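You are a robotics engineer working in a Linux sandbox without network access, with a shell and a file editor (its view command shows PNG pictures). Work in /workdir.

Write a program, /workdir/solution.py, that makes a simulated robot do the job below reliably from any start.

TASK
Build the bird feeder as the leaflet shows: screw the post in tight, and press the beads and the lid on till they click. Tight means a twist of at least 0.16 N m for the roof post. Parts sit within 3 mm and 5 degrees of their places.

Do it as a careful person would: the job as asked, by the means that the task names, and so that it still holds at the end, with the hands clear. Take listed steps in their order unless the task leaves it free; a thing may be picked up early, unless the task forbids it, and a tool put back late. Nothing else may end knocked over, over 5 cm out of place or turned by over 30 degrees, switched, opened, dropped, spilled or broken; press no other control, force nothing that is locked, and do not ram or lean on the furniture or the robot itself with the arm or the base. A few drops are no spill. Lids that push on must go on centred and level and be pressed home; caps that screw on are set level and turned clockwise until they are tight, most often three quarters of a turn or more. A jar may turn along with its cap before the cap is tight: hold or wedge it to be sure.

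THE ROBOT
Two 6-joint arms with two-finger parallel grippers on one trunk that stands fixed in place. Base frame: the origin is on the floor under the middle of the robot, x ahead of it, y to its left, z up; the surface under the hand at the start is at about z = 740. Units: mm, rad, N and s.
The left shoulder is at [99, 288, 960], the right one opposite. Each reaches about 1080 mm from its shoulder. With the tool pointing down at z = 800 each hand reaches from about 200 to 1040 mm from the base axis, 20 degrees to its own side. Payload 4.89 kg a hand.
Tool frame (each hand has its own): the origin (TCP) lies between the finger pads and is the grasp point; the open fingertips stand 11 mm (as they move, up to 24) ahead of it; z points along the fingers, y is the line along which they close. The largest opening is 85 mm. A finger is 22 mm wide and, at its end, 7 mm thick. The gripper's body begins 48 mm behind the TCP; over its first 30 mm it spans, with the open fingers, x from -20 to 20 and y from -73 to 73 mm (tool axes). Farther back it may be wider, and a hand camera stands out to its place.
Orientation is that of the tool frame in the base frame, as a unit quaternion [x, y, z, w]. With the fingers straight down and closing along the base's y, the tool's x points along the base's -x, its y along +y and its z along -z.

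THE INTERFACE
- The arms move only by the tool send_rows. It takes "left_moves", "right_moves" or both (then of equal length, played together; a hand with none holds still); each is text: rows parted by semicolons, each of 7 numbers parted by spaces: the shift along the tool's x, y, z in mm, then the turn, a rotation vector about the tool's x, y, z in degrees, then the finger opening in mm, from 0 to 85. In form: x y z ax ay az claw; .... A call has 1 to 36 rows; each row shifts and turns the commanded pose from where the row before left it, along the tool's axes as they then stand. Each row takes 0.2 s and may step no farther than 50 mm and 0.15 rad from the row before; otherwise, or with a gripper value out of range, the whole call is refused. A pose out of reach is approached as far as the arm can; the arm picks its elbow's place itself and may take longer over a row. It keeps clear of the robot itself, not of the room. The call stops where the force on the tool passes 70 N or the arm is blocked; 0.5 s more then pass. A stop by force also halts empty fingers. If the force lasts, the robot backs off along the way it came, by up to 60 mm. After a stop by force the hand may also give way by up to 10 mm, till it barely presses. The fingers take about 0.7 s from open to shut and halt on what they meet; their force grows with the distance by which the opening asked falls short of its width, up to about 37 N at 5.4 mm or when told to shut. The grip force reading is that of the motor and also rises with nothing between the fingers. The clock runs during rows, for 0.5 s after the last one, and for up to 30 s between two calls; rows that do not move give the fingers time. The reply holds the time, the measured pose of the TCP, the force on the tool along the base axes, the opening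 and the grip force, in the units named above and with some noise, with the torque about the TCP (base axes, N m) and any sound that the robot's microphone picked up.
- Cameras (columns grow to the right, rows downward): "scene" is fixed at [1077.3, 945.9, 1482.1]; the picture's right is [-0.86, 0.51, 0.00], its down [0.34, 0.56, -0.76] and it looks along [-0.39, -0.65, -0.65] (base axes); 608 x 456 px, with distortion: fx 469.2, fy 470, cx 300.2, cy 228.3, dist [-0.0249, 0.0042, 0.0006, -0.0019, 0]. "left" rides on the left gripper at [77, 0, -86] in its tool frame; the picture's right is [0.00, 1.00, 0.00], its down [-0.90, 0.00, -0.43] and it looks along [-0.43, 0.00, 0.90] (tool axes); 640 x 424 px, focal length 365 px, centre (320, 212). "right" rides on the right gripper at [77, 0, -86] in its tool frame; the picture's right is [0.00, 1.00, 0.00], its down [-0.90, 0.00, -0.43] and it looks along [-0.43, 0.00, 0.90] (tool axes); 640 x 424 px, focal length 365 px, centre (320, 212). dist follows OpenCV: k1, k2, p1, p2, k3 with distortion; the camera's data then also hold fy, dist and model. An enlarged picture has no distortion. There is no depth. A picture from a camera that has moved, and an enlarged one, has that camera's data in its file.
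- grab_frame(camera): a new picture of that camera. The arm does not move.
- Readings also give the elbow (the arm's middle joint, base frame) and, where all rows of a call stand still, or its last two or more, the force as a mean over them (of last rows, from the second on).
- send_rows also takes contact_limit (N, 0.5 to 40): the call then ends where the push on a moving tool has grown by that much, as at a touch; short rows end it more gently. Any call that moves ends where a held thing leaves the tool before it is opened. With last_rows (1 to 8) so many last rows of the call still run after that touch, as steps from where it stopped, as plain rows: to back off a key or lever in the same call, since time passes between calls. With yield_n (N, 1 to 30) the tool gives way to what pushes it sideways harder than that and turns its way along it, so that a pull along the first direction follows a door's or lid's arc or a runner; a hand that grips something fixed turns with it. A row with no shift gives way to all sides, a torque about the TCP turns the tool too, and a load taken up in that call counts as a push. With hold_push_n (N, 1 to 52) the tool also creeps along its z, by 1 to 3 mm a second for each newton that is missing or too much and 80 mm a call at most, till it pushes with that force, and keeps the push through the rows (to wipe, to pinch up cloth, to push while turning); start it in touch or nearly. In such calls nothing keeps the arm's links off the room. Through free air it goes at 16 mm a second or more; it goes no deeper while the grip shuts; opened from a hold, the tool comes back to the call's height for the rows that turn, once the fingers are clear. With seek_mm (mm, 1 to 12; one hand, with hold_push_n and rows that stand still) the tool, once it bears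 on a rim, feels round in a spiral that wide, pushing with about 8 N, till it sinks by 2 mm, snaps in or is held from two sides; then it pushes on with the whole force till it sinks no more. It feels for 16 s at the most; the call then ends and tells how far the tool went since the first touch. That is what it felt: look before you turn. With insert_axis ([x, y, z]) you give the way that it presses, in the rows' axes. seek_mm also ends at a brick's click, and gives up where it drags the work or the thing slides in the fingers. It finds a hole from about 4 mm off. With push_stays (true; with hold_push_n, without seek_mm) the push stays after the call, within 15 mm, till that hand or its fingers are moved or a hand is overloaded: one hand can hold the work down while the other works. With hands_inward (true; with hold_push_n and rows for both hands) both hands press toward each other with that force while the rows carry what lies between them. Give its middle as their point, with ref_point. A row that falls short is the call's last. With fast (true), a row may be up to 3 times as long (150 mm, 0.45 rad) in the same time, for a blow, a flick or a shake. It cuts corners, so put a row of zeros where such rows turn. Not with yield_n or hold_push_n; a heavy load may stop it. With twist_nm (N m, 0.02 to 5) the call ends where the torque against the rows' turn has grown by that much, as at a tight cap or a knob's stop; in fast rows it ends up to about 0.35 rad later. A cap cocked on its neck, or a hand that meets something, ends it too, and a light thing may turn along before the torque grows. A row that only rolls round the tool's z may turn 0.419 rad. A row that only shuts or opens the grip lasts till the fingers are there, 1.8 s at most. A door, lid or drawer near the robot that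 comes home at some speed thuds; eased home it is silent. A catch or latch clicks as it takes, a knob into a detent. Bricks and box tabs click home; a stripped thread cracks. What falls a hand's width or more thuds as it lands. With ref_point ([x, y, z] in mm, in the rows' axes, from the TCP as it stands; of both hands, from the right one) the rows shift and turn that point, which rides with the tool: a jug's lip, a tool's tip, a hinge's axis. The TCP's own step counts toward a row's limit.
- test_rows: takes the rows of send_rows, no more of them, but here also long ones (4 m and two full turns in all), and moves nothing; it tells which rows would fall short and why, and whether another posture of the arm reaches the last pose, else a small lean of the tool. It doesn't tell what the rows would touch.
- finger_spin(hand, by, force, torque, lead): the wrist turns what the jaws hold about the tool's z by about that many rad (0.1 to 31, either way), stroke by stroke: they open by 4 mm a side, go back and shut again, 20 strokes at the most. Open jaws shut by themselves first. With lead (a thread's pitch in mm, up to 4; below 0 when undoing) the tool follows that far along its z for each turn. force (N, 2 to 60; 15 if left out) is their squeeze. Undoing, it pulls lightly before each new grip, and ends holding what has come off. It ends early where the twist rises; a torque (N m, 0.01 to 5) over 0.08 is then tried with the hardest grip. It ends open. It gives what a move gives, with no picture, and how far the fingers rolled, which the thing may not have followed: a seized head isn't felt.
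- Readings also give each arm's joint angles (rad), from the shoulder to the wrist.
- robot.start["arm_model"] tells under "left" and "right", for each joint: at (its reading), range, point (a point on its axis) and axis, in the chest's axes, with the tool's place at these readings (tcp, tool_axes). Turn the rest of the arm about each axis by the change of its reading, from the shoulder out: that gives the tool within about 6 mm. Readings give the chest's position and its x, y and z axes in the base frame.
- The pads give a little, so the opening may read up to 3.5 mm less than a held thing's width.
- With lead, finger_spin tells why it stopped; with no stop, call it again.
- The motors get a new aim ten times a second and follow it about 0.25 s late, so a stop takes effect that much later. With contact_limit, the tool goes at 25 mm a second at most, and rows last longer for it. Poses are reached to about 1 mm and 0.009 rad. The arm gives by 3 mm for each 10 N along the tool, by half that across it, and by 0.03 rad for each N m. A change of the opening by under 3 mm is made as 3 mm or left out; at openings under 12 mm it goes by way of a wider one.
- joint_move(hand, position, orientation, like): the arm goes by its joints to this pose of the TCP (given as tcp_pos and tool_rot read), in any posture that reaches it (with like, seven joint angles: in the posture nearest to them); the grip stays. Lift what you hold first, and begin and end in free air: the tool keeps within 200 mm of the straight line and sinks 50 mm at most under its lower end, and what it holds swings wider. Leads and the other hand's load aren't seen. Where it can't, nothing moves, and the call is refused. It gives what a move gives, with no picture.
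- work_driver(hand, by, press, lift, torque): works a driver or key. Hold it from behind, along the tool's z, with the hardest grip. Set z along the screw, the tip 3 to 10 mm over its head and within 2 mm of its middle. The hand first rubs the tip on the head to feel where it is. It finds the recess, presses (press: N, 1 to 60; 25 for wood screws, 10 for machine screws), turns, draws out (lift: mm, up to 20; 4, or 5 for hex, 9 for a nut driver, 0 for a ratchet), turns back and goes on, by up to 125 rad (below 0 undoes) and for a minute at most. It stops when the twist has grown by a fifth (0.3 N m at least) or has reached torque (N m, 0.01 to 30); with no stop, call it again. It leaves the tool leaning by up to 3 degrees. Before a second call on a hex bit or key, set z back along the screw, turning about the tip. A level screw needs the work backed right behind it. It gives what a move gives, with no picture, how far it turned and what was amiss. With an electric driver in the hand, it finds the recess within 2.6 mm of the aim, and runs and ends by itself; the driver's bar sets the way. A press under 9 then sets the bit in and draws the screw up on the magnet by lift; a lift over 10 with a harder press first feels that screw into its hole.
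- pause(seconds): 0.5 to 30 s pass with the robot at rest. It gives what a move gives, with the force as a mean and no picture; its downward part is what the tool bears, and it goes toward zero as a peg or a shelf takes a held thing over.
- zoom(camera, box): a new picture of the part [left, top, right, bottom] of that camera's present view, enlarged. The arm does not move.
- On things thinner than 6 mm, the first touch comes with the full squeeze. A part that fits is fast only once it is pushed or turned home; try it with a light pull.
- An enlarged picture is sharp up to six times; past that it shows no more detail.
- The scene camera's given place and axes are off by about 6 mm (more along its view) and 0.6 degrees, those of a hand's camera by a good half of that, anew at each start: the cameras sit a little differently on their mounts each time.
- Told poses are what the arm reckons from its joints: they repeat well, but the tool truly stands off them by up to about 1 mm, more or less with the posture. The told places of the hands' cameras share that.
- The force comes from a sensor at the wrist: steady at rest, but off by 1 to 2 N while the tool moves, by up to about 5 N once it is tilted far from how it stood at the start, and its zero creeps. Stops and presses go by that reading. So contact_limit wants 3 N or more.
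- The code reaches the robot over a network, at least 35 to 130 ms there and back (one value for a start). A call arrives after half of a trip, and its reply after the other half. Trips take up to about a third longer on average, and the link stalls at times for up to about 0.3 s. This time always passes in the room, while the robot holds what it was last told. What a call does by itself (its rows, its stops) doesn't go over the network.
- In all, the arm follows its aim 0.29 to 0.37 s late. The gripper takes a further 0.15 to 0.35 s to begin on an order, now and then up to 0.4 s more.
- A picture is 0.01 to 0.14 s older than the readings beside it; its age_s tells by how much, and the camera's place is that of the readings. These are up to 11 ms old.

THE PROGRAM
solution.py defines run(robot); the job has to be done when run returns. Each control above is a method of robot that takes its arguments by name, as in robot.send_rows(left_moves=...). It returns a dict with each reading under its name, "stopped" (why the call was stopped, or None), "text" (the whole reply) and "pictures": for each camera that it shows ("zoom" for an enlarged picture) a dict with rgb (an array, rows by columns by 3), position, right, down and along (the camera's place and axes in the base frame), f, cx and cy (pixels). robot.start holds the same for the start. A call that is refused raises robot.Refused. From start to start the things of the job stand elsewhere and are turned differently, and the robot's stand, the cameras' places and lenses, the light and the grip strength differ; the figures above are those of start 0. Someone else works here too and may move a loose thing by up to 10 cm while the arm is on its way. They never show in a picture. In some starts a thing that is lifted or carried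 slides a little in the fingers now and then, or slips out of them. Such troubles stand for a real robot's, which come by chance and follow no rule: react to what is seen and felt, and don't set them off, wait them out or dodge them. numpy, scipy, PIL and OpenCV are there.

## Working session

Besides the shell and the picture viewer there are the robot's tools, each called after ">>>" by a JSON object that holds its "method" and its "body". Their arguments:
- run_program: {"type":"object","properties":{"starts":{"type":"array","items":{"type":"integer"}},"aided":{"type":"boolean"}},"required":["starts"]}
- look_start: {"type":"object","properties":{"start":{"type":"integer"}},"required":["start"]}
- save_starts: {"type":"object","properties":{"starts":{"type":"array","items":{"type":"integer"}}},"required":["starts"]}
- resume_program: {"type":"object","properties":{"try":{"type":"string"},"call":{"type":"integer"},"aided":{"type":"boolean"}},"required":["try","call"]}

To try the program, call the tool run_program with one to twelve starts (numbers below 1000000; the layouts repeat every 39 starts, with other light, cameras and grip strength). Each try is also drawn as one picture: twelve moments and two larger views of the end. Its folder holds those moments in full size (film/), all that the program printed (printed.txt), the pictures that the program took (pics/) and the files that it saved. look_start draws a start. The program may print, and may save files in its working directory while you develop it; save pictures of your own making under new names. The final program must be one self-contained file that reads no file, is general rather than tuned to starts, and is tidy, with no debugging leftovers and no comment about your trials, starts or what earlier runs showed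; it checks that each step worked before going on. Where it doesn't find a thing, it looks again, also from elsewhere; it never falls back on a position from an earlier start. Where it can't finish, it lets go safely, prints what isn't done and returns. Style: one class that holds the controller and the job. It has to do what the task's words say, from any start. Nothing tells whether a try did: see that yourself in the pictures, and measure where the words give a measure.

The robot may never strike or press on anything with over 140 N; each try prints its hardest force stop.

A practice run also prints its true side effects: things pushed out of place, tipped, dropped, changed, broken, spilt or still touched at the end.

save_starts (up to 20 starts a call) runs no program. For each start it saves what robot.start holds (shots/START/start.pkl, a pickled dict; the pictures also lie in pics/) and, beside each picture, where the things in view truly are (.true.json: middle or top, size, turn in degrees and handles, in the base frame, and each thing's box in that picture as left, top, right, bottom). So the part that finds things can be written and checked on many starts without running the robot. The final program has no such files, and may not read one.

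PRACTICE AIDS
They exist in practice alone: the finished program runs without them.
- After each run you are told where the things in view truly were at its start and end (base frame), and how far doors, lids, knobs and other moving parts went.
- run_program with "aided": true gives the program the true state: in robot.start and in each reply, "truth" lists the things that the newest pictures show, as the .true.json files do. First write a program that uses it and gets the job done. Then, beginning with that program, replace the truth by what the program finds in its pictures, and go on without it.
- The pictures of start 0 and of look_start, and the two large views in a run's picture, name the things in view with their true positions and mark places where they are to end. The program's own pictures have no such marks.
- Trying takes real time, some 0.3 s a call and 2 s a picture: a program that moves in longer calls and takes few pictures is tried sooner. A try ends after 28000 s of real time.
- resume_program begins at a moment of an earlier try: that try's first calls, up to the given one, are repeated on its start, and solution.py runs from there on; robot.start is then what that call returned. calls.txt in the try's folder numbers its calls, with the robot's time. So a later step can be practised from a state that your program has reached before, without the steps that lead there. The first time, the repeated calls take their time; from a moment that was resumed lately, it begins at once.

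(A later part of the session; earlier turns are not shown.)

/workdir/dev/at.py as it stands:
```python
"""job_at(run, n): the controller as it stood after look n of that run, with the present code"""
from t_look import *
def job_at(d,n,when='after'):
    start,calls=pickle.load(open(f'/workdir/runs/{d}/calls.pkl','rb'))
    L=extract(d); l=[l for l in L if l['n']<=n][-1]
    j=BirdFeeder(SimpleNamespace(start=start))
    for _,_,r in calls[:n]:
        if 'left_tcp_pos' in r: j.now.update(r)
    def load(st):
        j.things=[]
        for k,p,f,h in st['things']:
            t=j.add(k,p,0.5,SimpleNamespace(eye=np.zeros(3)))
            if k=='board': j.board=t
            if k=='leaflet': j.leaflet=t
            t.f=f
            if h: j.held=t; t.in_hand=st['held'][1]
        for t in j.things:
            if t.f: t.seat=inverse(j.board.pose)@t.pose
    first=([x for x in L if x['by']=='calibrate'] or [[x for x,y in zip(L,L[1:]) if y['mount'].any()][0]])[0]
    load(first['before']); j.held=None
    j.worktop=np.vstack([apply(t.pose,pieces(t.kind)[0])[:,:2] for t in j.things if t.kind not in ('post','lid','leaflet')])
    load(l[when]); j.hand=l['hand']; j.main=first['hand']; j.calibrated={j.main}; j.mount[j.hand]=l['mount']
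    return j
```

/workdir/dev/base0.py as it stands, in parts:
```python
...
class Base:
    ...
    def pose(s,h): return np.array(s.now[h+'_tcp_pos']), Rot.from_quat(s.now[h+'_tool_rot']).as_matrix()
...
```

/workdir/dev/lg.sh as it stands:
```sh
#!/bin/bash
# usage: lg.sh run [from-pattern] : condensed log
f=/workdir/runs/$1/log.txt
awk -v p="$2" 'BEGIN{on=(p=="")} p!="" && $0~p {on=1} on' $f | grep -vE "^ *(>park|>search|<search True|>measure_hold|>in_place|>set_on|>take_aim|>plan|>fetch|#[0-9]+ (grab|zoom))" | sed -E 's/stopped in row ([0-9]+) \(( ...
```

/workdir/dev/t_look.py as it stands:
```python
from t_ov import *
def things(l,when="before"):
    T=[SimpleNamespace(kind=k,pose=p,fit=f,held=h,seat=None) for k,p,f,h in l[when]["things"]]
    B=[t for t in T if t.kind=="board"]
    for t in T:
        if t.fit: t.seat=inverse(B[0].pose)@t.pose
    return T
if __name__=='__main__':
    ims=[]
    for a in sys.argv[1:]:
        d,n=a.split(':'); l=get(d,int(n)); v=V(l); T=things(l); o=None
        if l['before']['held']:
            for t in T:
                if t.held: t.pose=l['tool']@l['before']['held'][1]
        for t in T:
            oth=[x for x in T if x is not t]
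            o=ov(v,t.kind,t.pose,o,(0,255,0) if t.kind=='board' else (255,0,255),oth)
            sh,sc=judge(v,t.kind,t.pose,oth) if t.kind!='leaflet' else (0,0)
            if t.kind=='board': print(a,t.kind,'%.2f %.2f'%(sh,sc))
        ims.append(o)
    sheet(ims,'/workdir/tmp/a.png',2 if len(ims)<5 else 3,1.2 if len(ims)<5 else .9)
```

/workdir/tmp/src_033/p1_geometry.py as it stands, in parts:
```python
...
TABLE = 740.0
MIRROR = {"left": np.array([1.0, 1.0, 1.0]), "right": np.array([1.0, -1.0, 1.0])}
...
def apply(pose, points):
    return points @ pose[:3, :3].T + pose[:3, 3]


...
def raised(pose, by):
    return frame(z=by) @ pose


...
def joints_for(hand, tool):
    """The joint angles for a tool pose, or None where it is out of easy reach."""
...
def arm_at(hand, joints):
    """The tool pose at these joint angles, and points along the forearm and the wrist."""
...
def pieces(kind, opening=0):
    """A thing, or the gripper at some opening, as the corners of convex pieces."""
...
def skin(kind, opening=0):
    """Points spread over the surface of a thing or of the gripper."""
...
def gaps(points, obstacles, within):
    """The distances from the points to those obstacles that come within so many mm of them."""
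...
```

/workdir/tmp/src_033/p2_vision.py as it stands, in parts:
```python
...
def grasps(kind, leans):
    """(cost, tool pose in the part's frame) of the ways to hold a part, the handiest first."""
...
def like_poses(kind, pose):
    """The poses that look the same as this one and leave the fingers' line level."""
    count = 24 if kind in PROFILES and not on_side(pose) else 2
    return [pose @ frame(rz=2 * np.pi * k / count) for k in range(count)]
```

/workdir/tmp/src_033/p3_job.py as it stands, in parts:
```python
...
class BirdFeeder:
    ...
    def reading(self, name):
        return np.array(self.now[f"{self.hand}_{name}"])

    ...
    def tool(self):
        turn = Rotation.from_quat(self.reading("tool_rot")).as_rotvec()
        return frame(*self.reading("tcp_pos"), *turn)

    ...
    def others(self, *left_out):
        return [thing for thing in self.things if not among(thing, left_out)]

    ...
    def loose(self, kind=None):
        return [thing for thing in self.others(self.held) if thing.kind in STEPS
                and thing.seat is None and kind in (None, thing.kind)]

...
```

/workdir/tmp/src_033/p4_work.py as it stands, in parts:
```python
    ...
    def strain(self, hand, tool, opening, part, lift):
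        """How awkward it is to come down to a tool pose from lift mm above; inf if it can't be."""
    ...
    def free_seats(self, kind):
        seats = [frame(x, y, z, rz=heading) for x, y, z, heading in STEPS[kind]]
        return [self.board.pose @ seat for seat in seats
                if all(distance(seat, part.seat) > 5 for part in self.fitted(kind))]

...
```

>>> {"method": "run_program", "body": {"starts": [14,53,46,48,49,52,55,56,57,58,41,47]}}

```text
start 14: the program ran to its end; ended at 526 s after 161 calls; force stops 0; side effects: none; picture: runs/033_start14/film.png
truly, at the start (base frame, mm): feeder board middle [894.0, -122.0, 780.0], turned -82.0 degrees; seed cup middle [648.0, -12.0, 763.0], turned -177.0 degrees; seed cup middle [695.0, 81.0, 763.0], turned -58.0 degrees; thread spool middle [741.0, -206.0, 754.0], turned -47.0 degrees; thread spool middle [887.0, -462.0, 754.0], turned 120.0 degrees; thread spool middle [740.0, -137.0, 754.0], turned 98.0 degrees; thread spool middle [823.0, -447.0, 754.0], turned 89.0 degrees; long rail middle [661.0, -314.0, 746.0], turned 91.0 degrees; long rail middle [908.0, -338.0, 746.0], turned -7.0 degrees; short rail middle [942.0, -398.0, 746.0], turned -4.0 degrees; short rail middle [988.0, -475.0, 746.0], turned -27.0 degrees; roof post middle [742.0, 190.0, 754.0], turned 63.0 degrees; wooden bead middle [783.0, 294.0, 751.0], turned 73.0 degrees; wooden bead middle [734.0, -338.0, 751.0], turned 24.0 degrees; wooden bead middle [769.0, -422.0, 751.0], turned 31.0 degrees; wooden bead middle [688.0, -160.0, 751.0], turned 154.0 degrees
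truly, at the end (base frame, mm): feeder board middle [895.0, -122.0, 780.0], turned -82.0 degrees; seed cup middle [648.0, -12.0, 763.0], turned -177.0 degrees; seed cup middle [695.0, 81.0, 763.0], turned -58.0 degrees; thread spool middle [741.0, -206.0, 754.0], turned -47.0 degrees; thread spool middle [887.0, -462.0, 754.0], turned 120.0 degrees; thread spool middle [740.0, -137.0, 754.0], turned 98.0 degrees; thread spool middle [823.0, -447.0, 754.0], turned 89.0 degrees; long rail middle [661.0, -314.0, 746.0], turned 91.0 degrees; long rail middle [908.0, -338.0, 746.0], turned -7.0 degrees; short rail middle [942.0, -398.0, 746.0], turned -4.0 degrees; short rail middle [988.0, -475.0, 746.0], turned -27.0 degrees; roof post middle [783.0, 44.0, 754.0], turned 28.0 degrees; wooden bead middle [783.0, 294.0, 751.0], turned 73.0 degrees; wooden bead middle [734.0, -338.0, 751.0], turned 24.0 degrees; wooden bead middle [769.0, -422.0, 751.0], turned 31.0 degrees; wooden bead middle [688.0, -160.0, 751.0], turned 154.0 degrees
Stopped: a post could not be fitted. Not fitted: post, cup, spool, long rail, short rail, bead, lid.

start 53: the program ran to its end; ended at 1052 s after 343 calls; force stops 0; side effects: none; picture: runs/033_start53/film.png
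truly, at the start (base frame, mm): feeder board middle [894.0, -122.0, 780.0], turned -82.0 degrees; seed cup middle [648.0, -12.0, 763.0], turned -177.0 degrees; seed cup middle [695.0, 81.0, 763.0], turned -58.0 degrees; thread spool middle [741.0, -206.0, 754.0], turned -47.0 degrees; thread spool middle [887.0, -462.0, 754.0], turned 120.0 degrees; thread spool middle [740.0, -137.0, 754.0], turned 98.0 degrees; thread spool middle [823.0, -447.0, 754.0], turned 89.0 degrees; long rail middle [661.0, -314.0, 746.0], turned 91.0 degrees; long rail middle [908.0, -338.0, 746.0], turned -7.0 degrees; short rail middle [942.0, -398.0, 746.0], turned -4.0 degrees; short rail middle [988.0, -475.0, 746.0], turned -27.0 degrees; roof post middle [742.0, 190.0, 754.0], turned 63.0 degrees; wooden bead middle [783.0, 294.0, 751.0], turned 73.0 degrees; wooden bead middle [734.0, -338.0, 751.0], turned 24.0 degrees; wooden bead middle [769.0, -422.0, 751.0], turned 31.0 degrees; wooden bead middle [688.0, -160.0, 751.0], turned 154.0 degrees
truly, at the end (base frame, mm): feeder board middle [897.0, -121.0, 780.0], turned -82.0 degrees; seed cup middle [904.0, -166.0, 774.0], turned -139.0 degrees; seed cup middle [891.0, -75.0, 774.0], turned -140.0 degrees; thread spool middle [855.0, -213.0, 772.0], turned -8.0 degrees; thread spool middle [940.0, -28.0, 772.0], turned 174.0 degrees; thread spool middle [830.0, -44.0, 772.0], turned 61.0 degrees; thread spool middle [964.0, -197.0, 772.0], turned 107.0 degrees; long rail middle [687.0, -262.0, 746.0], turned -180.0 degrees; long rail middle [843.0, -129.0, 792.0], turned 99.0 degrees; short rail middle [942.0, -398.0, 746.0], turned -4.0 degrees; short rail middle [988.0, -475.0, 746.0], turned -27.0 degrees; roof post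 middle [897.0, -121.0, 826.0], turned 172.0 degrees; wooden bead middle [783.0, 294.0, 751.0], turned 73.0 degrees; wooden bead middle [734.0, -338.0, 751.0], turned 24.0 degrees; wooden bead middle [769.0, -422.0, 751.0], turned 31.0 degrees; wooden bead middle [688.0, -160.0, 751.0], turned 154.0 degrees
Stopped: a long rail could not be fitted. Not fitted: long rail, short rail, bead, lid.

start 46: the program ran to its end; ended at 1213 s after 453 calls; force stops 0; side effects: none; picture: runs/033_start46/film.png
truly, at the start (base frame, mm): feeder board middle [666.0, 148.0, 780.0], turned -26.0 degrees; seed cup middle [689.0, 385.0, 763.0], turned -154.0 degrees; seed cup middle [895.0, 518.0, 763.0], turned 88.0 degrees; thread spool middle [515.0, 84.0, 754.0], turned -118.0 degrees; thread spool middle [313.0, -1.0, 754.0], turned -106.0 degrees; thread spool middle [452.0, 12.0, 754.0], turned -38.0 degrees; thread spool middle [428.0, 79.0, 754.0], turned 72.0 degrees; long rail middle [651.0, -39.0, 746.0], turned -52.0 degrees; long rail middle [614.0, -86.0, 746.0], turned -47.0 degrees; short rail middle [522.0, -118.0, 746.0], turned 135.0 degrees; short rail middle [400.0, -77.0, 746.0], turned -63.0 degrees; roof post middle [581.0, 310.0, 807.0], turned -164.0 degrees; wooden bead middle [759.0, 344.0, 751.0], turned 109.0 degrees; wooden bead middle [470.0, 198.0, 751.0], turned 84.0 degrees; wooden bead middle [402.0, 129.0, 751.0], turned 53.0 degrees; wooden bead middle [475.0, 125.0, 751.0], turned 48.0 degrees
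truly, at the end (base frame, mm): feeder board middle [666.0, 146.0, 780.0], turned -26.0 degrees; seed cup middle [625.0, 167.0, 774.0], turned -164.0 degrees; seed cup middle [708.0, 127.0, 774.0], turned -163.0 degrees; thread spool middle [565.0, 134.0, 772.0], turned -77.0 degrees; thread spool middle [766.0, 158.0, 772.0], turned -17.0 degrees; thread spool middle [719.0, 59.0, 772.0], turned 84.0 degrees; thread spool middle [613.0, 233.0, 772.0], turned 28.0 degrees; long rail middle [641.0, 97.0, 792.0], turned -26.0 degrees; long rail middle [690.0, 195.0, 792.0], turned -26.0 degrees; short rail middle [589.0, 183.0, 804.0], turned -116.0 degrees; short rail middle [742.0, 108.0, 804.0], turned 64.0 degrees; roof post middle [666.0, 146.0, 826.0], turned -161.0 degrees; wooden bead middle [767.0, 159.0, 821.0], turned 173.0 degrees; wooden bead middle [614.0, 233.0, 821.0], turned 174.0 degrees; wooden bead middle [718.0, 60.0, 821.0], turned 147.0 degrees; wooden bead middle [566.0, 134.0, 821.0], turned 129.0 degrees
The bird feeder is built.

start 48: the program ran to its end; ended at 931 s after 362 calls; force stops 0; side effects: none; picture: runs/033_start48/film.png
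truly, at the start (base frame, mm): feeder board middle [719.0, 154.0, 780.0], turned 52.0 degrees; seed cup middle [969.0, 452.0, 763.0], turned -80.0 degrees; seed cup middle [809.0, 534.0, 763.0], turned -20.0 degrees; thread spool middle [343.0, -19.0, 754.0], turned 37.0 degrees; thread spool middle [460.0, 182.0, 754.0], turned -56.0 degrees; thread spool middle [648.0, 249.0, 754.0], turned 46.0 degrees; thread spool middle [400.0, 90.0, 754.0], turned 176.0 degrees; long rail middle [539.0, 53.0, 746.0], turned 137.0 degrees; long rail middle [574.0, -59.0, 746.0], turned -47.0 degrees; short rail middle [523.0, -74.0, 746.0], turned -53.0 degrees; short rail middle [589.0, -233.0, 746.0], turned -14.0 degrees; roof post middle [582.0, 256.0, 807.0], turned -50.0 degrees; wooden bead middle [546.0, 104.0, 751.0], turned -44.0 degrees; wooden bead middle [792.0, 456.0, 751.0], turned -83.0 degrees; wooden bead middle [758.0, 403.0, 751.0], turned -150.0 degrees; wooden bead middle [380.0, 11.0, 751.0], turned 37.0 degrees
truly, at the end (base frame, mm): feeder board middle [720.0, 154.0, 780.0], turned 51.0 degrees; seed cup middle [749.0, 189.0, 774.0], turned 164.0 degrees; seed cup middle [690.0, 118.0, 774.0], turned -14.0 degrees; thread spool middle [731.0, 254.0, 772.0], turned -110.0 degrees; thread spool middle [623.0, 123.0, 772.0], turned 53.0 degrees; thread spool middle [708.0, 54.0, 772.0], turned 149.0 degrees; long rail middle [677.0, 189.0, 792.0], turned -129.0 degrees; long rail middle [761.0, 119.0, 792.0], turned 51.0 degrees; short rail middle [666.0, 88.0, 804.0], turned -39.0 degrees; short rail middle [773.0, 220.0, 804.0], turned -39.0 degrees; roof post middle [720.0, 154.0, 826.0], turned -50.0 degrees; wooden bead middle [623.0,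 123.0, 821.0], turned -68.0 degrees; wooden bead middle [730.0, 254.0, 821.0], turned 156.0 degrees; wooden bead middle [709.0, 53.0, 821.0], turned 29.0 degrees; pot lid middle [720.0, 154.0, 907.0], turned -144.0 degrees
The bird feeder is built.

start 49: the program ran to its end; ended at 942 s after 365 calls; force stops 0; side effects: none; picture: runs/033_start49/film.png
truly, at the start (base frame, mm): feeder board middle [653.0, 178.0, 780.0], turned 49.0 degrees; seed cup middle [713.0, 389.0, 763.0], turned 51.0 degrees; seed cup middle [903.0, 476.0, 763.0], turned 163.0 degrees; thread spool middle [409.0, -46.0, 754.0], turned -2.0 degrees; thread spool middle [464.0, 34.0, 754.0], turned 81.0 degrees; thread spool middle [502.0, 195.0, 754.0], turned -102.0 degrees; thread spool middle [317.0, 36.0, 754.0], turned -174.0 degrees; long rail middle [794.0, 112.0, 746.0], turned -154.0 degrees; long rail middle [649.0, -58.0, 746.0], turned -29.0 degrees; short rail middle [559.0, -146.0, 746.0], turned 138.0 degrees; short rail middle [513.0, 3.0, 746.0], turned 41.0 degrees; roof post middle [806.0, 487.0, 754.0], turned -48.0 degrees; wooden bead middle [499.0, 95.0, 751.0], turned -49.0 degrees; wooden bead middle [609.0, 358.0, 751.0], turned 126.0 degrees; wooden bead middle [833.0, 254.0, 751.0], turned 173.0 degrees; wooden bead middle [566.0, 268.0, 751.0], turned 16.0 degrees
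truly, at the end (base frame, mm): feeder board middle [654.0, 179.0, 780.0], turned 49.0 degrees; seed cup middle [684.0, 214.0, 774.0], turned -65.0 degrees; seed cup middle [624.0, 144.0, 774.0], turned 168.0 degrees; thread spool middle [641.0, 78.0, 772.0], turned 56.0 degrees; thread spool middle [557.0, 151.0, 772.0], turned -98.0 degrees; thread spool middle [668.0, 279.0, 772.0], turned 160.0 degrees; long rail middle [696.0, 144.0, 792.0], turned -131.0 degrees; long rail middle [613.0, 215.0, 792.0], turned 49.0 degrees; short rail middle [709.0, 243.0, 804.0], turned 139.0 degrees; short rail middle [598.0, 116.0, 804.0], turned -41.0 degrees; roof post middle [654.0, 179.0, 826.0], turned 156.0 degrees; wooden bead middle [640.0, 79.0, 821.0], turned -30.0 degrees; wooden bead middle [557.0, 151.0, 821.0], turned 70.0 degrees; wooden bead middle [668.0, 279.0, 821.0], turned -10.0 degrees; pot lid middle [654.0, 179.0, 908.0], turned 34.0 degrees
The bird feeder is built.

start 52: the program ran to its end; ended at 966 s after 368 calls; force stops 0; side effects: none; picture: runs/033_start52/film.png
truly, at the start (base frame, mm): feeder board middle [662.0, 190.0, 780.0], turned -133.0 degrees; seed cup middle [767.0, 390.0, 763.0], turned -36.0 degrees; seed cup middle [844.0, 549.0, 763.0], turned 2.0 degrees; thread spool middle [550.0, 299.0, 754.0], turned -33.0 degrees; thread spool middle [305.0, 74.0, 754.0], turned -78.0 degrees; thread spool middle [459.0, 158.0, 754.0], turned -41.0 degrees; thread spool middle [451.0, -18.0, 754.0], turned -6.0 degrees; long rail middle [587.0, 78.0, 746.0], turned -45.0 degrees; long rail middle [792.0, 134.0, 746.0], turned 44.0 degrees; short rail middle [424.0, 120.0, 746.0], turned -53.0 degrees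; short rail middle [542.0, -14.0, 746.0], turned -45.0 degrees; roof post middle [685.0, 504.0, 752.0], turned 63.0 degrees; wooden bead middle [765.0, 571.0, 751.0], turned -100.0 degrees; wooden bead middle [630.0, 325.0, 751.0], turned 174.0 degrees; wooden bead middle [572.0, 36.0, 751.0], turned 9.0 degrees; wooden bead middle [595.0, 418.0, 751.0], turned -74.0 degrees
truly, at the end (base frame, mm): feeder board middle [662.0, 190.0, 780.0], turned -133.0 degrees; seed cup middle [694.0, 223.0, 774.0], turned -155.0 degrees; seed cup middle [631.0, 156.0, 774.0], turned 4.0 degrees; thread spool middle [680.0, 290.0, 772.0], turned -106.0 degrees; thread spool middle [760.0, 214.0, 772.0], turned -77.0 degrees; thread spool middle [563.0, 166.0, 772.0], turned -78.0 degrees; long rail middle [702.0, 153.0, 792.0], turned 47.0 degrees; long rail middle [622.0, 228.0, 792.0], turned 47.0 degrees; short rail middle [720.0, 253.0, 804.0], turned -43.0 degrees; short rail middle [603.0, 129.0, 804.0], turned -43.0 degrees; roof post middle [662.0, 190.0, 826.0], turned 112.0 degrees; wooden bead middle [760.0, 215.0, 821.0], turned -173.0 degrees; wooden bead middle [680.0, 290.0, 821.0], turned 161.0 degrees; wooden bead middle [563.0, 166.0, 821.0], turned -132.0 degrees; pot lid middle [662.0, 190.0, 907.0], turned -99.0 degrees
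The bird feeder is built.

start 55: the program ran to its end; ended at 989 s after 374 calls; force stops 0; side effects: none; picture: runs/033_start55/film.png
truly, at the start (base frame, mm): feeder board middle [685.0, 221.0, 780.0], turned -137.0 degrees; seed cup middle [782.0, 443.0, 763.0], turned -89.0 degrees; seed cup middle [675.0, 467.0, 763.0], turned -63.0 degrees; thread spool middle [414.0, 56.0, 754.0], turned -139.0 degrees; thread spool middle [542.0, 359.0, 754.0], turned -56.0 degrees; thread spool middle [467.0, 195.0, 754.0], turned 163.0 degrees; thread spool middle [625.0, -144.0, 754.0], turned 62.0 degrees; long rail middle [594.0, 85.0, 746.0], turned -55.0 degrees; long rail middle [558.0, 36.0, 746.0], turned -48.0 degrees; short rail middle [513.0, -6.0, 746.0], turned 121.0 degrees; short rail middle [312.0, 125.0, 746.0], turned -145.0 degrees; roof post middle [560.0, 302.0, 754.0], turned 124.0 degrees; wooden bead middle [881.0, 640.0, 751.0], turned -79.0 degrees; wooden bead middle [656.0, 347.0, 751.0], turned 44.0 degrees; wooden bead middle [468.0, 129.0, 751.0], turned 135.0 degrees; wooden bead middle [755.0, 353.0, 751.0], turned 114.0 degrees
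truly, at the end (base frame, mm): feeder board middle [686.0, 222.0, 780.0], turned -137.0 degrees; seed cup middle [652.0, 191.0, 774.0], turned -91.0 degrees; seed cup middle [720.0, 253.0, 774.0], turned 175.0 degrees; thread spool middle [710.0, 321.0, 772.0], turned 169.0 degrees; thread spool middle [586.0, 205.0, 772.0], turned -84.0 degrees; thread spool middle [661.0, 124.0, 772.0], turned 84.0 degrees; thread spool middle [785.0, 240.0, 772.0], turned 61.0 degrees; long rail middle [724.0, 182.0, 792.0], turned 43.0 degrees; long rail middle [649.0, 263.0, 792.0], turned 43.0 degrees; short rail middle [624.0, 164.0, 804.0], turned 133.0 degrees; short rail middle [748.0, 281.0, 804.0], turned 133.0 degrees; roof post middle [686.0, 222.0, 826.0], turned 165.0 degrees; wooden bead middle [661.0, 124.0, 821.0], turned -155.0 degrees; wooden bead middle [710.0, 320.0, 821.0], turned 43.0 degrees; wooden bead middle [586.0, 204.0, 821.0], turned 106.0 degrees; wooden bead middle [785.0, 240.0, 821.0], turned 23.0 degrees
The bird feeder is built.

start 56: the program ran to its end; ended at 916 s after 353 calls; force stops 0; side effects: none; picture: runs/033_start56/film.png
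truly, at the start (base frame, mm): feeder board middle [753.0, 216.0, 780.0], turned -135.0 degrees; seed cup middle [790.0, 393.0, 763.0], turned 124.0 degrees; seed cup middle [852.0, 487.0, 763.0], turned 142.0 degrees; thread spool middle [410.0, 50.0, 754.0], turned -151.0 degrees; thread spool middle [637.0, 280.0, 754.0], turned 9.0 degrees; thread spool middle [464.0, 98.0, 754.0], turned -111.0 degrees; thread spool middle [540.0, 195.0, 754.0], turned -85.0 degrees; long rail middle [645.0, 109.0, 746.0], turned -32.0 degrees; long rail middle [598.0, 66.0, 746.0], turned -46.0 degrees; short rail middle [719.0, -98.0, 746.0], turned 146.0 degrees; short rail middle [552.0, 9.0, 746.0], turned 166.0 degrees; roof post middle [712.0, 432.0, 807.0], turned 171.0 degrees; wooden bead middle [552.0, 261.0, 751.0], turned -52.0 degrees; wooden bead middle [827.0, 127.0, 751.0], turned -33.0 degrees; wooden bead middle [618.0, 353.0, 751.0], turned 162.0 degrees; wooden bead middle [481.0, 241.0, 751.0], turned -179.0 degrees
truly, at the end (base frame, mm): feeder board middle [753.0, 214.0, 780.0], turned -136.0 degrees; seed cup middle [787.0, 246.0, 774.0], turned 20.0 degrees; thread spool middle [852.0, 235.0, 772.0], turned -151.0 degrees; thread spool middle [654.0, 194.0, 772.0], turned -6.0 degrees; thread spool middle [776.0, 313.0, 772.0], turned -156.0 degrees; thread spool middle [731.0, 116.0, 772.0], turned -129.0 degrees; long rail middle [715.0, 255.0, 792.0], turned -136.0 degrees; long rail middle [791.0, 175.0, 792.0], turned 45.0 degrees; short rail middle [813.0, 273.0, 804.0], turned 134.0 degrees; short rail middle [693.0, 155.0, 804.0], turned 135.0 degrees; wooden bead middle [776.0, 313.0, 821.0], turned -99.0 degrees; wooden bead middle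 [731.0, 116.0, 821.0], turned -33.0 degrees; wooden bead middle [654.0, 194.0, 821.0], turned 117.0 degrees; wooden bead middle [852.0, 234.0, 821.0], turned 136.0 degrees; pot lid middle [753.0, 214.0, 907.0], turned -135.0 degrees
The bird feeder is built.

start 57: the program ran to its end; ended at 974 s after 365 calls; force stops 0; side effects: none; picture: runs/033_start57/film.png
truly, at the start (base frame, mm): feeder board middle [645.0, 202.0, 780.0], turned -38.0 degrees; seed cup middle [833.0, 525.0, 763.0], turned -133.0 degrees; seed cup middle [931.0, 614.0, 763.0], turned 58.0 degrees; thread spool middle [578.0, -172.0, 754.0], turned -93.0 degrees; thread spool middle [533.0, -89.0, 754.0], turned 127.0 degrees; thread spool middle [415.0, 49.0, 754.0], turned -41.0 degrees; thread spool middle [285.0, 85.0, 754.0], turned -38.0 degrees; long rail middle [556.0, 93.0, 746.0], turned -46.0 degrees; long rail middle [398.0, 177.0, 746.0], turned 37.0 degrees; short rail middle [797.0, 134.0, 746.0], turned 43.0 degrees; short rail middle [493.0, 33.0, 746.0], turned -40.0 degrees; roof post middle [748.0, 372.0, 754.0], turned 146.0 degrees; wooden bead middle [696.0, 424.0, 751.0], turned -121.0 degrees; wooden bead middle [633.0, 400.0, 751.0], turned 26.0 degrees; wooden bead middle [474.0, 122.0, 751.0], turned 128.0 degrees; wooden bead middle [651.0, 476.0, 751.0], turned 138.0 degrees
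truly, at the end (base frame, mm): feeder board middle [646.0, 201.0, 780.0], turned -38.0 degrees; seed cup middle [610.0, 229.0, 774.0], turned -155.0 degrees; seed cup middle [683.0, 173.0, 774.0], turned 155.0 degrees; thread spool middle [747.0, 192.0, 772.0], turned -11.0 degrees; thread spool middle [680.0, 105.0, 772.0], turned -120.0 degrees; thread spool middle [545.0, 209.0, 772.0], turned -45.0 degrees; thread spool middle [612.0, 296.0, 772.0], turned 58.0 degrees; long rail middle [613.0, 156.0, 792.0], turned -38.0 degrees; long rail middle [681.0, 244.0, 792.0], turned -38.0 degrees; short rail middle [714.0, 148.0, 804.0], turned 53.0 degrees; short rail middle [579.0, 253.0, 804.0], turned 53.0 degrees; roof post middle [646.0, 201.0, 826.0], turned 154.0 degrees; wooden bead middle [747.0, 193.0, 821.0], turned -84.0 degrees; wooden bead middle [612.0, 296.0, 821.0], turned 65.0 degrees; wooden bead middle [545.0, 209.0, 821.0], turned -164.0 degrees; wooden bead middle [680.0, 106.0, 821.0], turned 175.0 degrees
The bird feeder is built.

start 58: the program ran to its end; ended at 1047 s after 387 calls; force stops 0; side effects: none; picture: runs/033_start58/film.png
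truly, at the start (base frame, mm): feeder board middle [728.0, 255.0, 780.0], turned -136.0 degrees; seed cup middle [706.0, 444.0, 763.0], turned 41.0 degrees; thread spool middle [452.0, 184.0, 754.0], turned -16.0 degrees; thread spool middle [595.0, 275.0, 754.0], turned -111.0 degrees; thread spool middle [504.0, 74.0, 754.0], turned 11.0 degrees; thread spool middle [388.0, 224.0, 754.0], turned -71.0 degrees; long rail middle [596.0, 140.0, 746.0], turned -56.0 degrees; long rail middle [583.0, 74.0, 746.0], turned -45.0 degrees; short rail middle [536.0, -27.0, 746.0], turned -40.0 degrees; short rail middle [463.0, -36.0, 746.0], turned -37.0 degrees; roof post middle [817.0, 567.0, 754.0], turned -11.0 degrees; wooden bead middle [862.0, 231.0, 751.0], turned 48.0 degrees; wooden bead middle [519.0, 273.0, 751.0], turned 3.0 degrees; wooden bead middle [633.0, 436.0, 751.0], turned 0.0 degrees; wooden bead middle [456.0, 108.0, 751.0], turned 14.0 degrees; pot lid middle [1024.0, 449.0, 764.0], turned 103.0 degrees
truly, at the end (base frame, mm): feeder board middle [728.0, 254.0, 780.0], turned -136.0 degrees; seed cup middle [695.0, 221.0, 774.0], turned 40.0 degrees; thread spool middle [705.0, 155.0, 772.0], turned -61.0 degrees; thread spool middle [628.0, 233.0, 772.0], turned -97.0 degrees; thread spool middle [750.0, 353.0, 772.0], turned -133.0 degrees; long rail middle [690.0, 293.0, 792.0], turned 45.0 degrees; long rail middle [766.0, 214.0, 792.0], turned 44.0 degrees; short rail middle [667.0, 194.0, 804.0], turned -46.0 degrees; short rail middle [788.0, 313.0, 804.0], turned -46.0 degrees; roof post middle [728.0, 254.0, 826.0], turned 163.0 degrees; wooden bead middle [628.0, 234.0, 821.0], turned -43.0 degrees; wooden bead middle [750.0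, 352.0, 821.0], turned -61.0 degrees; wooden bead middle [705.0, 155.0, 821.0], turned -2.0 degrees; pot lid middle [728.0, 253.0, 908.0], turned 102.0 degrees
The bird feeder is built.

start 41: the program ran to its end; ended at 959 s after 362 calls; force stops 0; side effects: none; picture: runs/033_start41/film.png
truly, at the start (base frame, mm): feeder board middle [657.0, 93.0, 780.0], turned -52.0 degrees; seed cup middle [723.0, 384.0, 763.0], turned 130.0 degrees; seed cup middle [889.0, 561.0, 763.0], turned 123.0 degrees; thread spool middle [718.0, 215.0, 754.0], turned 52.0 degrees; thread spool middle [563.0, 308.0, 754.0], turned -107.0 degrees; thread spool middle [453.0, 147.0, 754.0], turned 29.0 degrees; thread spool middle [565.0, -118.0, 754.0], turned -138.0 degrees; long rail middle [582.0, -4.0, 746.0], turned -46.0 degrees; long rail middle [500.0, 21.0, 746.0], turned 138.0 degrees; short rail middle [465.0, -60.0, 746.0], turned -6.0 degrees; short rail middle [581.0, -200.0, 746.0], turned -46.0 degrees; roof post middle [667.0, 258.0, 807.0], turned -111.0 degrees; wooden bead middle [802.0, 218.0, 751.0], turned 168.0 degrees; wooden bead middle [764.0, 298.0, 751.0], turned 54.0 degrees; wooden bead middle [373.0, 91.0, 751.0], turned -139.0 degrees; wooden bead middle [310.0, 2.0, 751.0], turned 110.0 degrees
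truly, at the end (base frame, mm): feeder board middle [657.0, 93.0, 780.0], turned -52.0 degrees; seed cup middle [630.0, 130.0, 774.0], turned 93.0 degrees; seed cup middle [687.0, 56.0, 774.0], turned -157.0 degrees; thread spool middle [649.0, 194.0, 772.0], turned 121.0 degrees; thread spool middle [754.0, 60.0, 772.0], turned -91.0 degrees; thread spool middle [562.0, 126.0, 772.0], turned 52.0 degrees; thread spool middle [667.0, -7.0, 772.0], turned -98.0 degrees; long rail middle [614.0, 59.0, 792.0], turned -52.0 degrees; long rail middle [701.0, 127.0, 792.0], turned 128.0 degrees; short rail middle [605.0, 161.0, 804.0], turned 38.0 degrees; short rail middle [710.0, 26.0, 804.0], turned 38.0 degrees; roof post middle [657.0, 93.0, 826.0], turned -127.0 degrees; wooden bead middle [648.0, 194.0, 821.0], turned -155.0 degrees; wooden bead middle [753.0, 60.0, 821.0], turned 92.0 degrees; wooden bead middle [562.0, 126.0, 821.0], turned -70.0 degrees; wooden bead middle [667.0, -8.0, 821.0], turned -167.0 degrees
The bird feeder is built.

start 47: the program ran to its end; ended at 936 s after 362 calls; force stops 0; side effects: none; picture: runs/033_start47/film.png
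truly, at the start (base frame, mm): feeder board middle [695.0, 133.0, 780.0], turned -132.0 degrees; seed cup middle [767.0, 392.0, 763.0], turned -82.0 degrees; seed cup middle [841.0, 510.0, 763.0], turned -33.0 degrees; thread spool middle [695.0, 368.0, 754.0], turned 21.0 degrees; thread spool middle [357.0, 56.0, 754.0], turned 173.0 degrees; thread spool middle [459.0, 197.0, 754.0], turned 20.0 degrees; thread spool middle [395.0, 106.0, 754.0], turned -91.0 degrees; long rail middle [407.0, 22.0, 746.0], turned -131.0 degrees; long rail middle [575.0, -45.0, 746.0], turned -49.0 degrees; short rail middle [537.0, -72.0, 746.0], turned -41.0 degrees; short rail middle [508.0, -112.0, 746.0], turned -43.0 degrees; roof post middle [541.0, 166.0, 807.0], turned 135.0 degrees; wooden bead middle [840.0, 98.0, 751.0], turned 42.0 degrees; wooden bead middle [594.0, 191.0, 751.0], turned 151.0 degrees; wooden bead middle [591.0, 280.0, 751.0], turned 102.0 degrees; wooden bead middle [653.0, -18.0, 751.0], turned 48.0 degrees
truly, at the end (base frame, mm): feeder board middle [759.0, 198.0, 780.0], turned -128.0 degrees; seed cup middle [731.0, 162.0, 774.0], turned -27.0 degrees; thread spool middle [768.0, 299.0, 772.0], turned -47.0 degrees; thread spool middle [855.0, 231.0, 772.0], turned 180.0 degrees; thread spool middle [663.0, 165.0, 772.0], turned 26.0 degrees; thread spool middle [750.0, 97.0, 772.0], turned -122.0 degrees; long rail middle [803.0, 165.0, 792.0], turned -128.0 degrees; long rail middle [716.0, 232.0, 792.0], turned 52.0 degrees; short rail middle [707.0, 131.0, 804.0], turned -38.0 degrees; short rail middle [811.0, 265.0, 804.0], turned -38.0 degrees; roof post middle [759.0, 198.0, 826.0], turned 147.0 degrees; wooden bead middle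 [750.0, 97.0, 821.0], turned 18.0 degrees; wooden bead middle [663.0, 165.0, 821.0], turned 127.0 degrees; wooden bead middle [768.0, 299.0, 821.0], turned 64.0 degrees; wooden bead middle [855.0, 231.0, 821.0], turned 38.0 degrees; pot lid middle [759.0, 198.0, 908.0], turned -16.0 degrees
The bird feeder is built.
```

```bash
cd /workdir/dev; python3 summ.py 033 | cut -c1-600; W=170 ./lg.sh 033_start14 '>do_step' | head -75
```

```text
033_start14 END cpu 167 | rearr post#26; fetch=None post#26; fetch=None post#26; rearr post#39; fetch=False post#43; rearr post#49; fetch=False post#53; rearr post#59; fetch=False post#63; rearr post#69; fetch=None post#69; fetch=None post#69; rearr post#83; fetch=False post#87; rearr post#93; fetch=False post#97; rearr post#103; fetch=False post#111; rearr post#117; fetch=False post#121; rearr post#127; fetch=False post#131; rearr post#137; fetch=False post#141; rearr post#147; fetch=False post#151; rearr post#157; fetch=False post#161 | Stopped: a post could not be fitted. Not fitted: post, 
033_start41 END cpu 117 | screw#93 T0.3 True; fetch=False cup#112 | The bird feeder is built.
033_start46 END cpu 158 | fetch=False post#30; screw#107 T0.28 True; DROP spool#160; fetch=False spool#162; DROP bead#324; take_aim=False bead#324; set_on=None bead#324; rearr bead#332 | The bird feeder is built.
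033_start47 END cpu 106 | calibrate=False #23; screw#104 T0.3 True; seek lid#351[2.8,0.3,-8.6] | The bird feeder is built.
033_start48 END cpu 94 | screw#101 T0.25 True | The bird feeder is built.
033_start49 END cpu 103 | rearr post#25; screw#102 T0.28 True; fetch=False bead#278 | The bird feeder is built.
033_start52 END cpu 104 | rearr post#27; screw#110 T0.25 True | The bird feeder is built.
033_start53 END cpu 244 | rearr post#20; fetch=None post#20; fetch=None post#20; rearr post#35; screw#145 T0.28 True; fetch=None long rail#259; fetch=None long rail#269; rearr long rail#269; fetch=None long rail#283; fetch=None long rail#289; fetch=None long rail#295; fetch=None long rail#301; fetch=None long rail#307; fetch=None long rail#313; fetch=None long rail#319; fetch=None long rail#325; fetch=None long rail#331; fetch=None long rail#337; fetch=None long rail#343 | Stopped: a long rail could not be fitted. Not fitted: long rail, short rail, bead, lid.
033_start55 END cpu 125 | rearr post#23; screw#97 T0.26 True; DROP lid#343; take_aim=False lid#343; set_on=None lid#343 | The bird feeder is built.
033_start56 END cpu 99 | screw#89 T0.28 True | The bird feeder is built.
033_start57 END cpu 104 | rearr post#25; screw#100 T0.29 True | The bird feeder is built.
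033_start58 END cpu 106 | rearr post#33; screw#109 T0.27 True | The bird feeder is built.
>do_step post
 >mount_part post<682.2 217.0 756.4 y-24.7 t91.3>
 <mount_part None #26
 >make_way post<682.2 217.0 756.4 y-24.7 t91.3>
  >rearrange post<682.2 217.0 756.4 y-24.7 t91.3>
    <plan None #26
   <fetch None #26
    <plan None #26
   <fetch None #26
    <plan [<682.2 217.0 756.4 y-24.7 t91.3>,<-13.9 0.0 93.3 y0.0 t75.0>] #26
    #27 r t82 n30  p[766.8, 177.8, 823.1] F[-0.7, -0.9, 0.1] T0.03 o38.0 
    #29 r t87 n11 {'contact_limit': 6} p[767.2, 177.9, 768.3] F[-0.4, -0.6, 0.9] T0.03 o38.0 
    #30 r t88 n1  p[767.3, 177.9, 768.6] F[0.0, -0.7, 1.6] T0.02 o26.5 
    #31 r t89 n3  p[767.1, 177.7, 808.5] F[0.5, -0.7, 0.0] T0.01 o26.5 
   <fetch True #31
   >set_down [13]
    #32 r t94 n21  p[797.6, 20.4, 808.7] F[0.1, -0.4, 0.2] T0.0 o26.0 
    <measure_hold True post d[0.73, -1.29, 1.73] rot[-0.1, -0.9, -0.3]
    #35 r t97 n5  p[798.4, 19.8, 774.2] F[0.2, -0.5, 0.2] T0.01 o26.0 
    #36 r t100 n21 {'contact_limit': 3} p[798.2, 20.0, 768.3] F[0.8, -0.8, 1.2] T0.01 o26.0 STOP10 touch
    #37 r t101 n1  p[798.1, 20.0, 768.3] F[0.5, -0.6, 1.0] T0.01 o38.4 
    #38 r t102 n5  p[797.9, 19.7, 843.5] F[0.3, -0.8, 0.6] T-0.02 o38.4 
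   <set_down True #39
  <rearrange True #39
 <make_way True #39
 >mount_part post<748.5 99.7 756.4 y-59.3 t91.3>
 <mount_part None #39
 >make_way post<748.5 99.7 756.4 y-59.3 t91.3>
  >rearrange post<748.5 99.7 756.4 y-59.3 t91.3>
    <plan [<748.5 99.7 756.4 y-59.3 t91.3>,<-10.9 0.0 109.9 y0.0 t140.0>] #39
    #40 r t107 n16  p[804.8, 5.0, 819.6] F[2.1, 0.3, -0.2] T0.22 o38.4 
    #42 r t111 n11 {'contact_limit': 6} p[804.3, 5.1, 790.6] F[1.0, 1.3, 0.6] T0.16 o38.4 STOP6 touch
    #43 r t112 n4  p[804.1, 4.8, 845.3] F[1.8, 0.6, 0.0] T0.2 o38.4 
   <fetch False #43
  <rearrange False #43
 <make_way False #43
 >put_away
 <put_away None #43
 >examine post [782.23, 41.42, 754.92] post<747.6 99.4 756.4 y-59.1 t91.3>
  #44 r t117 n22  p[745.1, 17.5, 889.8] F[-0.1, -0.7, 0.7] T0.0 o84.9 
  #46 r t121 n17  p[801.0, 1.2, 889.6] F[0.3, 0.3, -0.4] T0.0 o84.9 
  #48 r t128 n32  p[772.9, 84.4, 888.6] F[-0.1, -0.6, 0.0] T0.01 o84.9 
 <examine True #49 post [783, 41, 755] t91
 >mount_part post<748.6 99.2 756.1 y-59.3 t90.7>
 <mount_part None #49
 >make_way post<748.6 99.2 756.1 y-59.3 t90.7>
  >rearrange post<748.6 99.2 756.1 y-59.3 t90.7>
    <plan [<748.6 99.2 756.1 y-239.3 t90.7>,<12.4 0.0 107.4 y0.0 t130.0>] #49
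    #50 r t148 n35  p[803.5, 6.7, 822.7] F[1.0, 0.9, 0.3] T0.11 o38.0 
    #52 r t152 n12 {'contact_limit': 6} p[803.9, 5.0, 774.6] F[1.3, 1.3, 0.4] T0.16 o38.0 STOP12 touch
    #53 r t153 n4  p[803.8, 5.1, 829.8] F[1.6, 0.5, -0.1] T0.12 o38.0 
   <fetch False #53
  <rearrange False #53
 <make_way False #53
 >put_away
 <put_away None #53
 >examine post [783.05, 38.89, 755.29] post<747.9 96.5 756.1 y-238.6 t90.7>
  #54 r t158 n20  p[746.0, 15.2, 889.5] F[-0.1, -0.1, 0.6] T0.0 o84.9 
  #56 r t162 n17  p[801.2, -1.2, 890.2] F[0.0, -0.1, 0.0] T-0.02 o84.9 
  #58 r t169 n32  p[774.4, 81.6, 889.6] F[0.0, -0.7, 0.7] T0.0 o84.9 
 <examine True #59 post [783, 41, 755] t91
 >mount_part post<748.5 99.1 756.1 y-239.4 t90.7>
 <mount_part None #59
 >make_way post<748.5 99.1 756.1 y-239.4 t90.7>
  >rearrange post<748.5 99.1 756.1 y-239.4 t90.7>
    <plan [<748.5 99.1 756.1 y-59.4 t90.7>,<-10.9 0.0 109.9 y0.0 t140.0>] #59
    #60 r t184 n17  p[804.5, 4.2, 820.7] F[2.1, 0.9, 0.2] T0.23 o38.4 
    #62 r t188 n12 {'contact_limit': 6} p[804.7, 5.6, 790.1] F[-0.3, 1.4, 2.4] T0.11 o38.4 STOP7 touch
    #63 r t189 n4  p[803.9, 5.1, 845.2] F[2.0, 0.9, -0.6] T0.2 o38.4 
   <fetch False #63
  <rearrange False #63
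 <make_way False #63
 >put_away
 <put_away None #63
 >examine post [782.07, 41.66, 755.27] post<747.4 99.6 756.1 y-59.1 t90.7>
```

```bash
cd /workdir/dev; cat > t_gap.py <<'EOF'
from at import *
d=sys.argv[1]
for n in map(int,sys.argv[2:]):
    j=job_at(d,n); tool=j.tool; op=int(j.reading('opening')); print(n,j.hand,tool.round(2).tolist(),'joints',j.reading('joint angles'))
    for k,piece in enumerate(pieces('gripper',op)):
        pts=apply(tool,piece); print('  piece',k,'zmin %.0f'%(pts[:,2].min()-TABLE),'at',pts[pts[:,2].argmin()].round())
    sk=apply(tool,skin('gripper',op)); arm=arm_at(j.hand,joints_for(j.hand,tool))[1]; print(arm.round())
    for t in j.things:
        g=gaps(sk,t.columns,40).min(); a=gaps(arm,t.columns,120).min()
        if g<40 or a<120: print('  ',t.kind,t.pose[:3,3].round(),'grip %.1f arm %.1f'%(g,a))
EOF
python3 t_gap.py 033_start14 42 52; ls ../runs/033_start14/film; ls ../runs/033_start14/pics | head -30
```

```text
42 right [[-0.32, 0.86, -0.4, 804.3], [0.54, 0.51, 0.67, 5.1], [0.78, 0.0, -0.63, 790.6], [0.0, 0.0, 0.0, 1.0]] joints [0.152 1.251 0.    0.599 1.412 0.766 0.993]
  piece 0 zmin 28 at [815.  24. 768.]
  piece 1 zmin 28 at [777.   1. 768.]
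  piece 2 zmin 41 at [843.   5. 781.]
  piece 3 zmin 41 at [786. -29. 781.]
  piece 4 zmin 65 at [797. -57. 805.]
  piece 5 zmin 65 at [844. -88. 805.]
  piece 6 zmin 149 at [796. -24. 889.]
  piece 7 zmin 82 at [857. -83. 822.]
[[ 645. -331. 1039.]
 [ 738. -317. 1012.]
 [ 831. -303.  985.]
 [ 821. -236.  985.]
 [ 811. -170.  985.]
 [ 901. -157.  943.]]
   post [748.  99. 756.] grip 9.3 arm 120.0
   board [ 895. -124.  740.] grip 2.3 arm 120.0
52 right [[0.4, -0.85, -0.34, 803.9], [-0.65, -0.52, 0.55, 5.0], [-0.65, 0.0, -0.76, 774.6], [0.0, 0.0, 0.0, 1.0]] joints [ 0.185  1.21   0.     0.679  1.593  0.922 -2.032]
  piece 0 zmin 10 at [784.   0. 750.]
  piece 1 zmin 10 at [823.  24. 750.]
  piece 2 zmin 29 at [787. -30. 769.]
  piece 3 zmin 29 at [843.   4. 769.]
  piece 4 zmin 58 at [861. -15. 798.]
  piece 5 zmin 120 at [833. -16. 860.]
  piece 6 zmin 28 at [889. -93. 768.]
  piece 7 zmin 85 at [854. -76. 825.]
[[ 634. -312. 1049.]
 [ 725. -295. 1019.]
 [ 817. -278.  988.]
 [ 804. -212.  988.]
 [ 792. -146.  988.]
 [ 886. -128.  959.]]
   post [748.  97. 756.] grip 4.9 arm 120.0
   board [ 896. -124.  740.] grip 3.8 arm 120.0
00_0s.png
01_24s.png
02_49s.png
03_74s.png
04_100s.png
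05_129s.png
06_185s.png
07_220s.png
08_282s.png
09_341s.png
10_444s.png
11_526s.png
000_left.json
000_left.png
000_right.json
000_right.png
000_scene.json
000_scene.png
004_left.json
004_left.png
009_right.json
009_right.png
011_right.json
011_right.png
014_right.json
014_right.png
017_right.json
017_right.png
020_right.json
020_right.png
023_right.json
023_right.png
026_right.json
026_right.png
028_right.json
028_right.png
031_right.json
031_right.png
033_right.json
033_right.png
036_right.json
036_right.png
```

View /workdir/runs/033_start14/film.png

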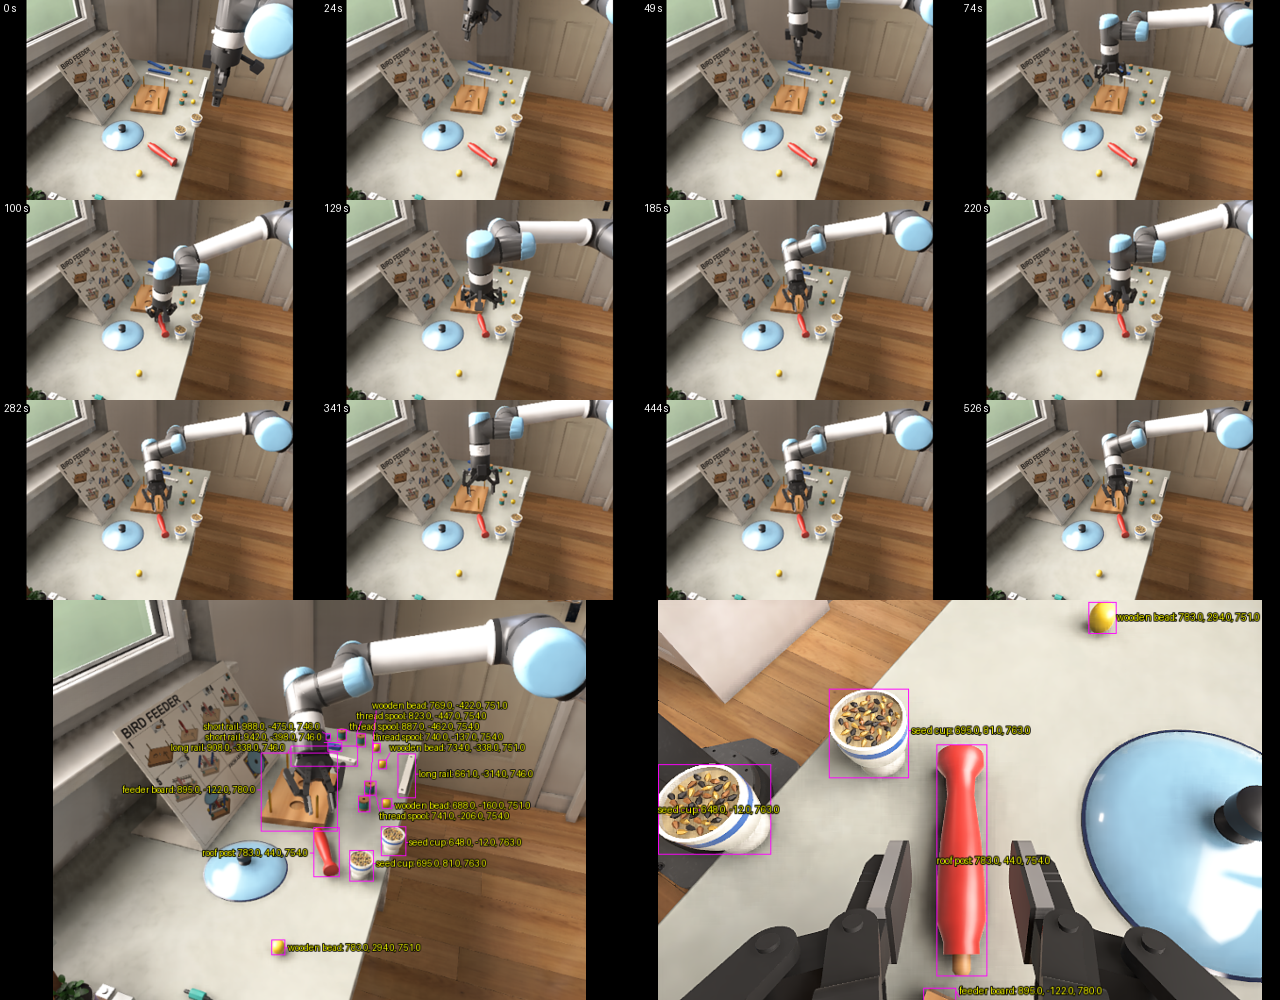

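```bash
cd /workdir/dev; cat > t_far.py <<'EOF'
from at import *
j=job_at('033_start53',283); print([ (t.kind,t.pose[:3,3].round().tolist(),round(np.degrees(np.arctan2(t.pose[1,0],t.pose[0,0])))) for t in j.things if t.kind in('board','leaflet','long rail','lid')])
p=j.loose('long rail')[0]; seat=j.free_seats('long rail')[0]; print(seat[:3,3])
for hand in MIRROR:
  for cost,hold in grasps('long rail',(0,10,-10,20,-20,28,35,42,50)):
    for k,like in enumerate(like_poses('long rail',seat)):
        tool=like@hold; lift=TABLE+80+15-seat[2,3]
        a=joints_for(hand,tool) is not None; b=joints_for(hand,raised(tool,lift)) is not None
        if a:
            g={t.kind:round(gaps(apply(tool,skin('gripper',28)),t.columns,15).min(),1) for t in j.others(p)}
            ar={t.kind:round(gaps(arm_at(hand,joints_for(hand,tool))[1],t.columns,75).min()-60,1) for t in j.others(p)}
            print(hand,'off %.0f lean %.0f'%(hold[0,3],np.degrees(np.arctan2(hold[0,2],-hold[2,2]))),k,b,{k:float(v) for k,v in g.items() if v<5},{k:float(v) for k,v in ar.items() if v<5},'%.1f'%j.strain(hand,tool,28,p,lift))
EOF
python3 t_far.py | head -70; grep -n "mount_part long rail\|<plan\|<set_on" ../runs/031_start14/log.txt | grep -A2 "long rail"
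```

```text
[('lid', [920.0, 139.0, 740.0], 0), ('long rail', [688.0, -262.0, 740.0], 0), ('board', [898.0, -120.0, 740.0], 99), ('leaflet', [1018.0, -89.0, 740.0], 0), ('long rail', [843.0, -129.0, 786.0], 99)]
[ 952.19615219 -112.21770382  786.        ]
left off -73 lean 42 1 True {} {} 2.4
left off -62 lean 50 1 True {} {} 2.2
left off -75 lean 50 1 True {} {} 2.5
777: >mount_part long rail<909.1 -340.0 740.0 y-6.7 t0.0>
780:   <plan [<909.1 -340.0 740.0 y-6.7 t0.0>,<-45.7 0.0 28.2 y0.0 t170.0>] #391 (0.2s)
800:  <set_on <0.0 55.0 46.0 y0.0 t0.0> #403 (1.8s)
809: >mount_part long rail<662.2 -315.4 740.0 y-269.5 t0.0>
812:   <plan [<662.2 -315.4 740.0 y-89.5 t0.0>,<45.7 0.0 28.2 y0.0 t170.0>] #406 (0.1s)
831:  <set_on <-0.0 -55.0 46.0 y-180.0 t0.0> #417 (1.4s)
```

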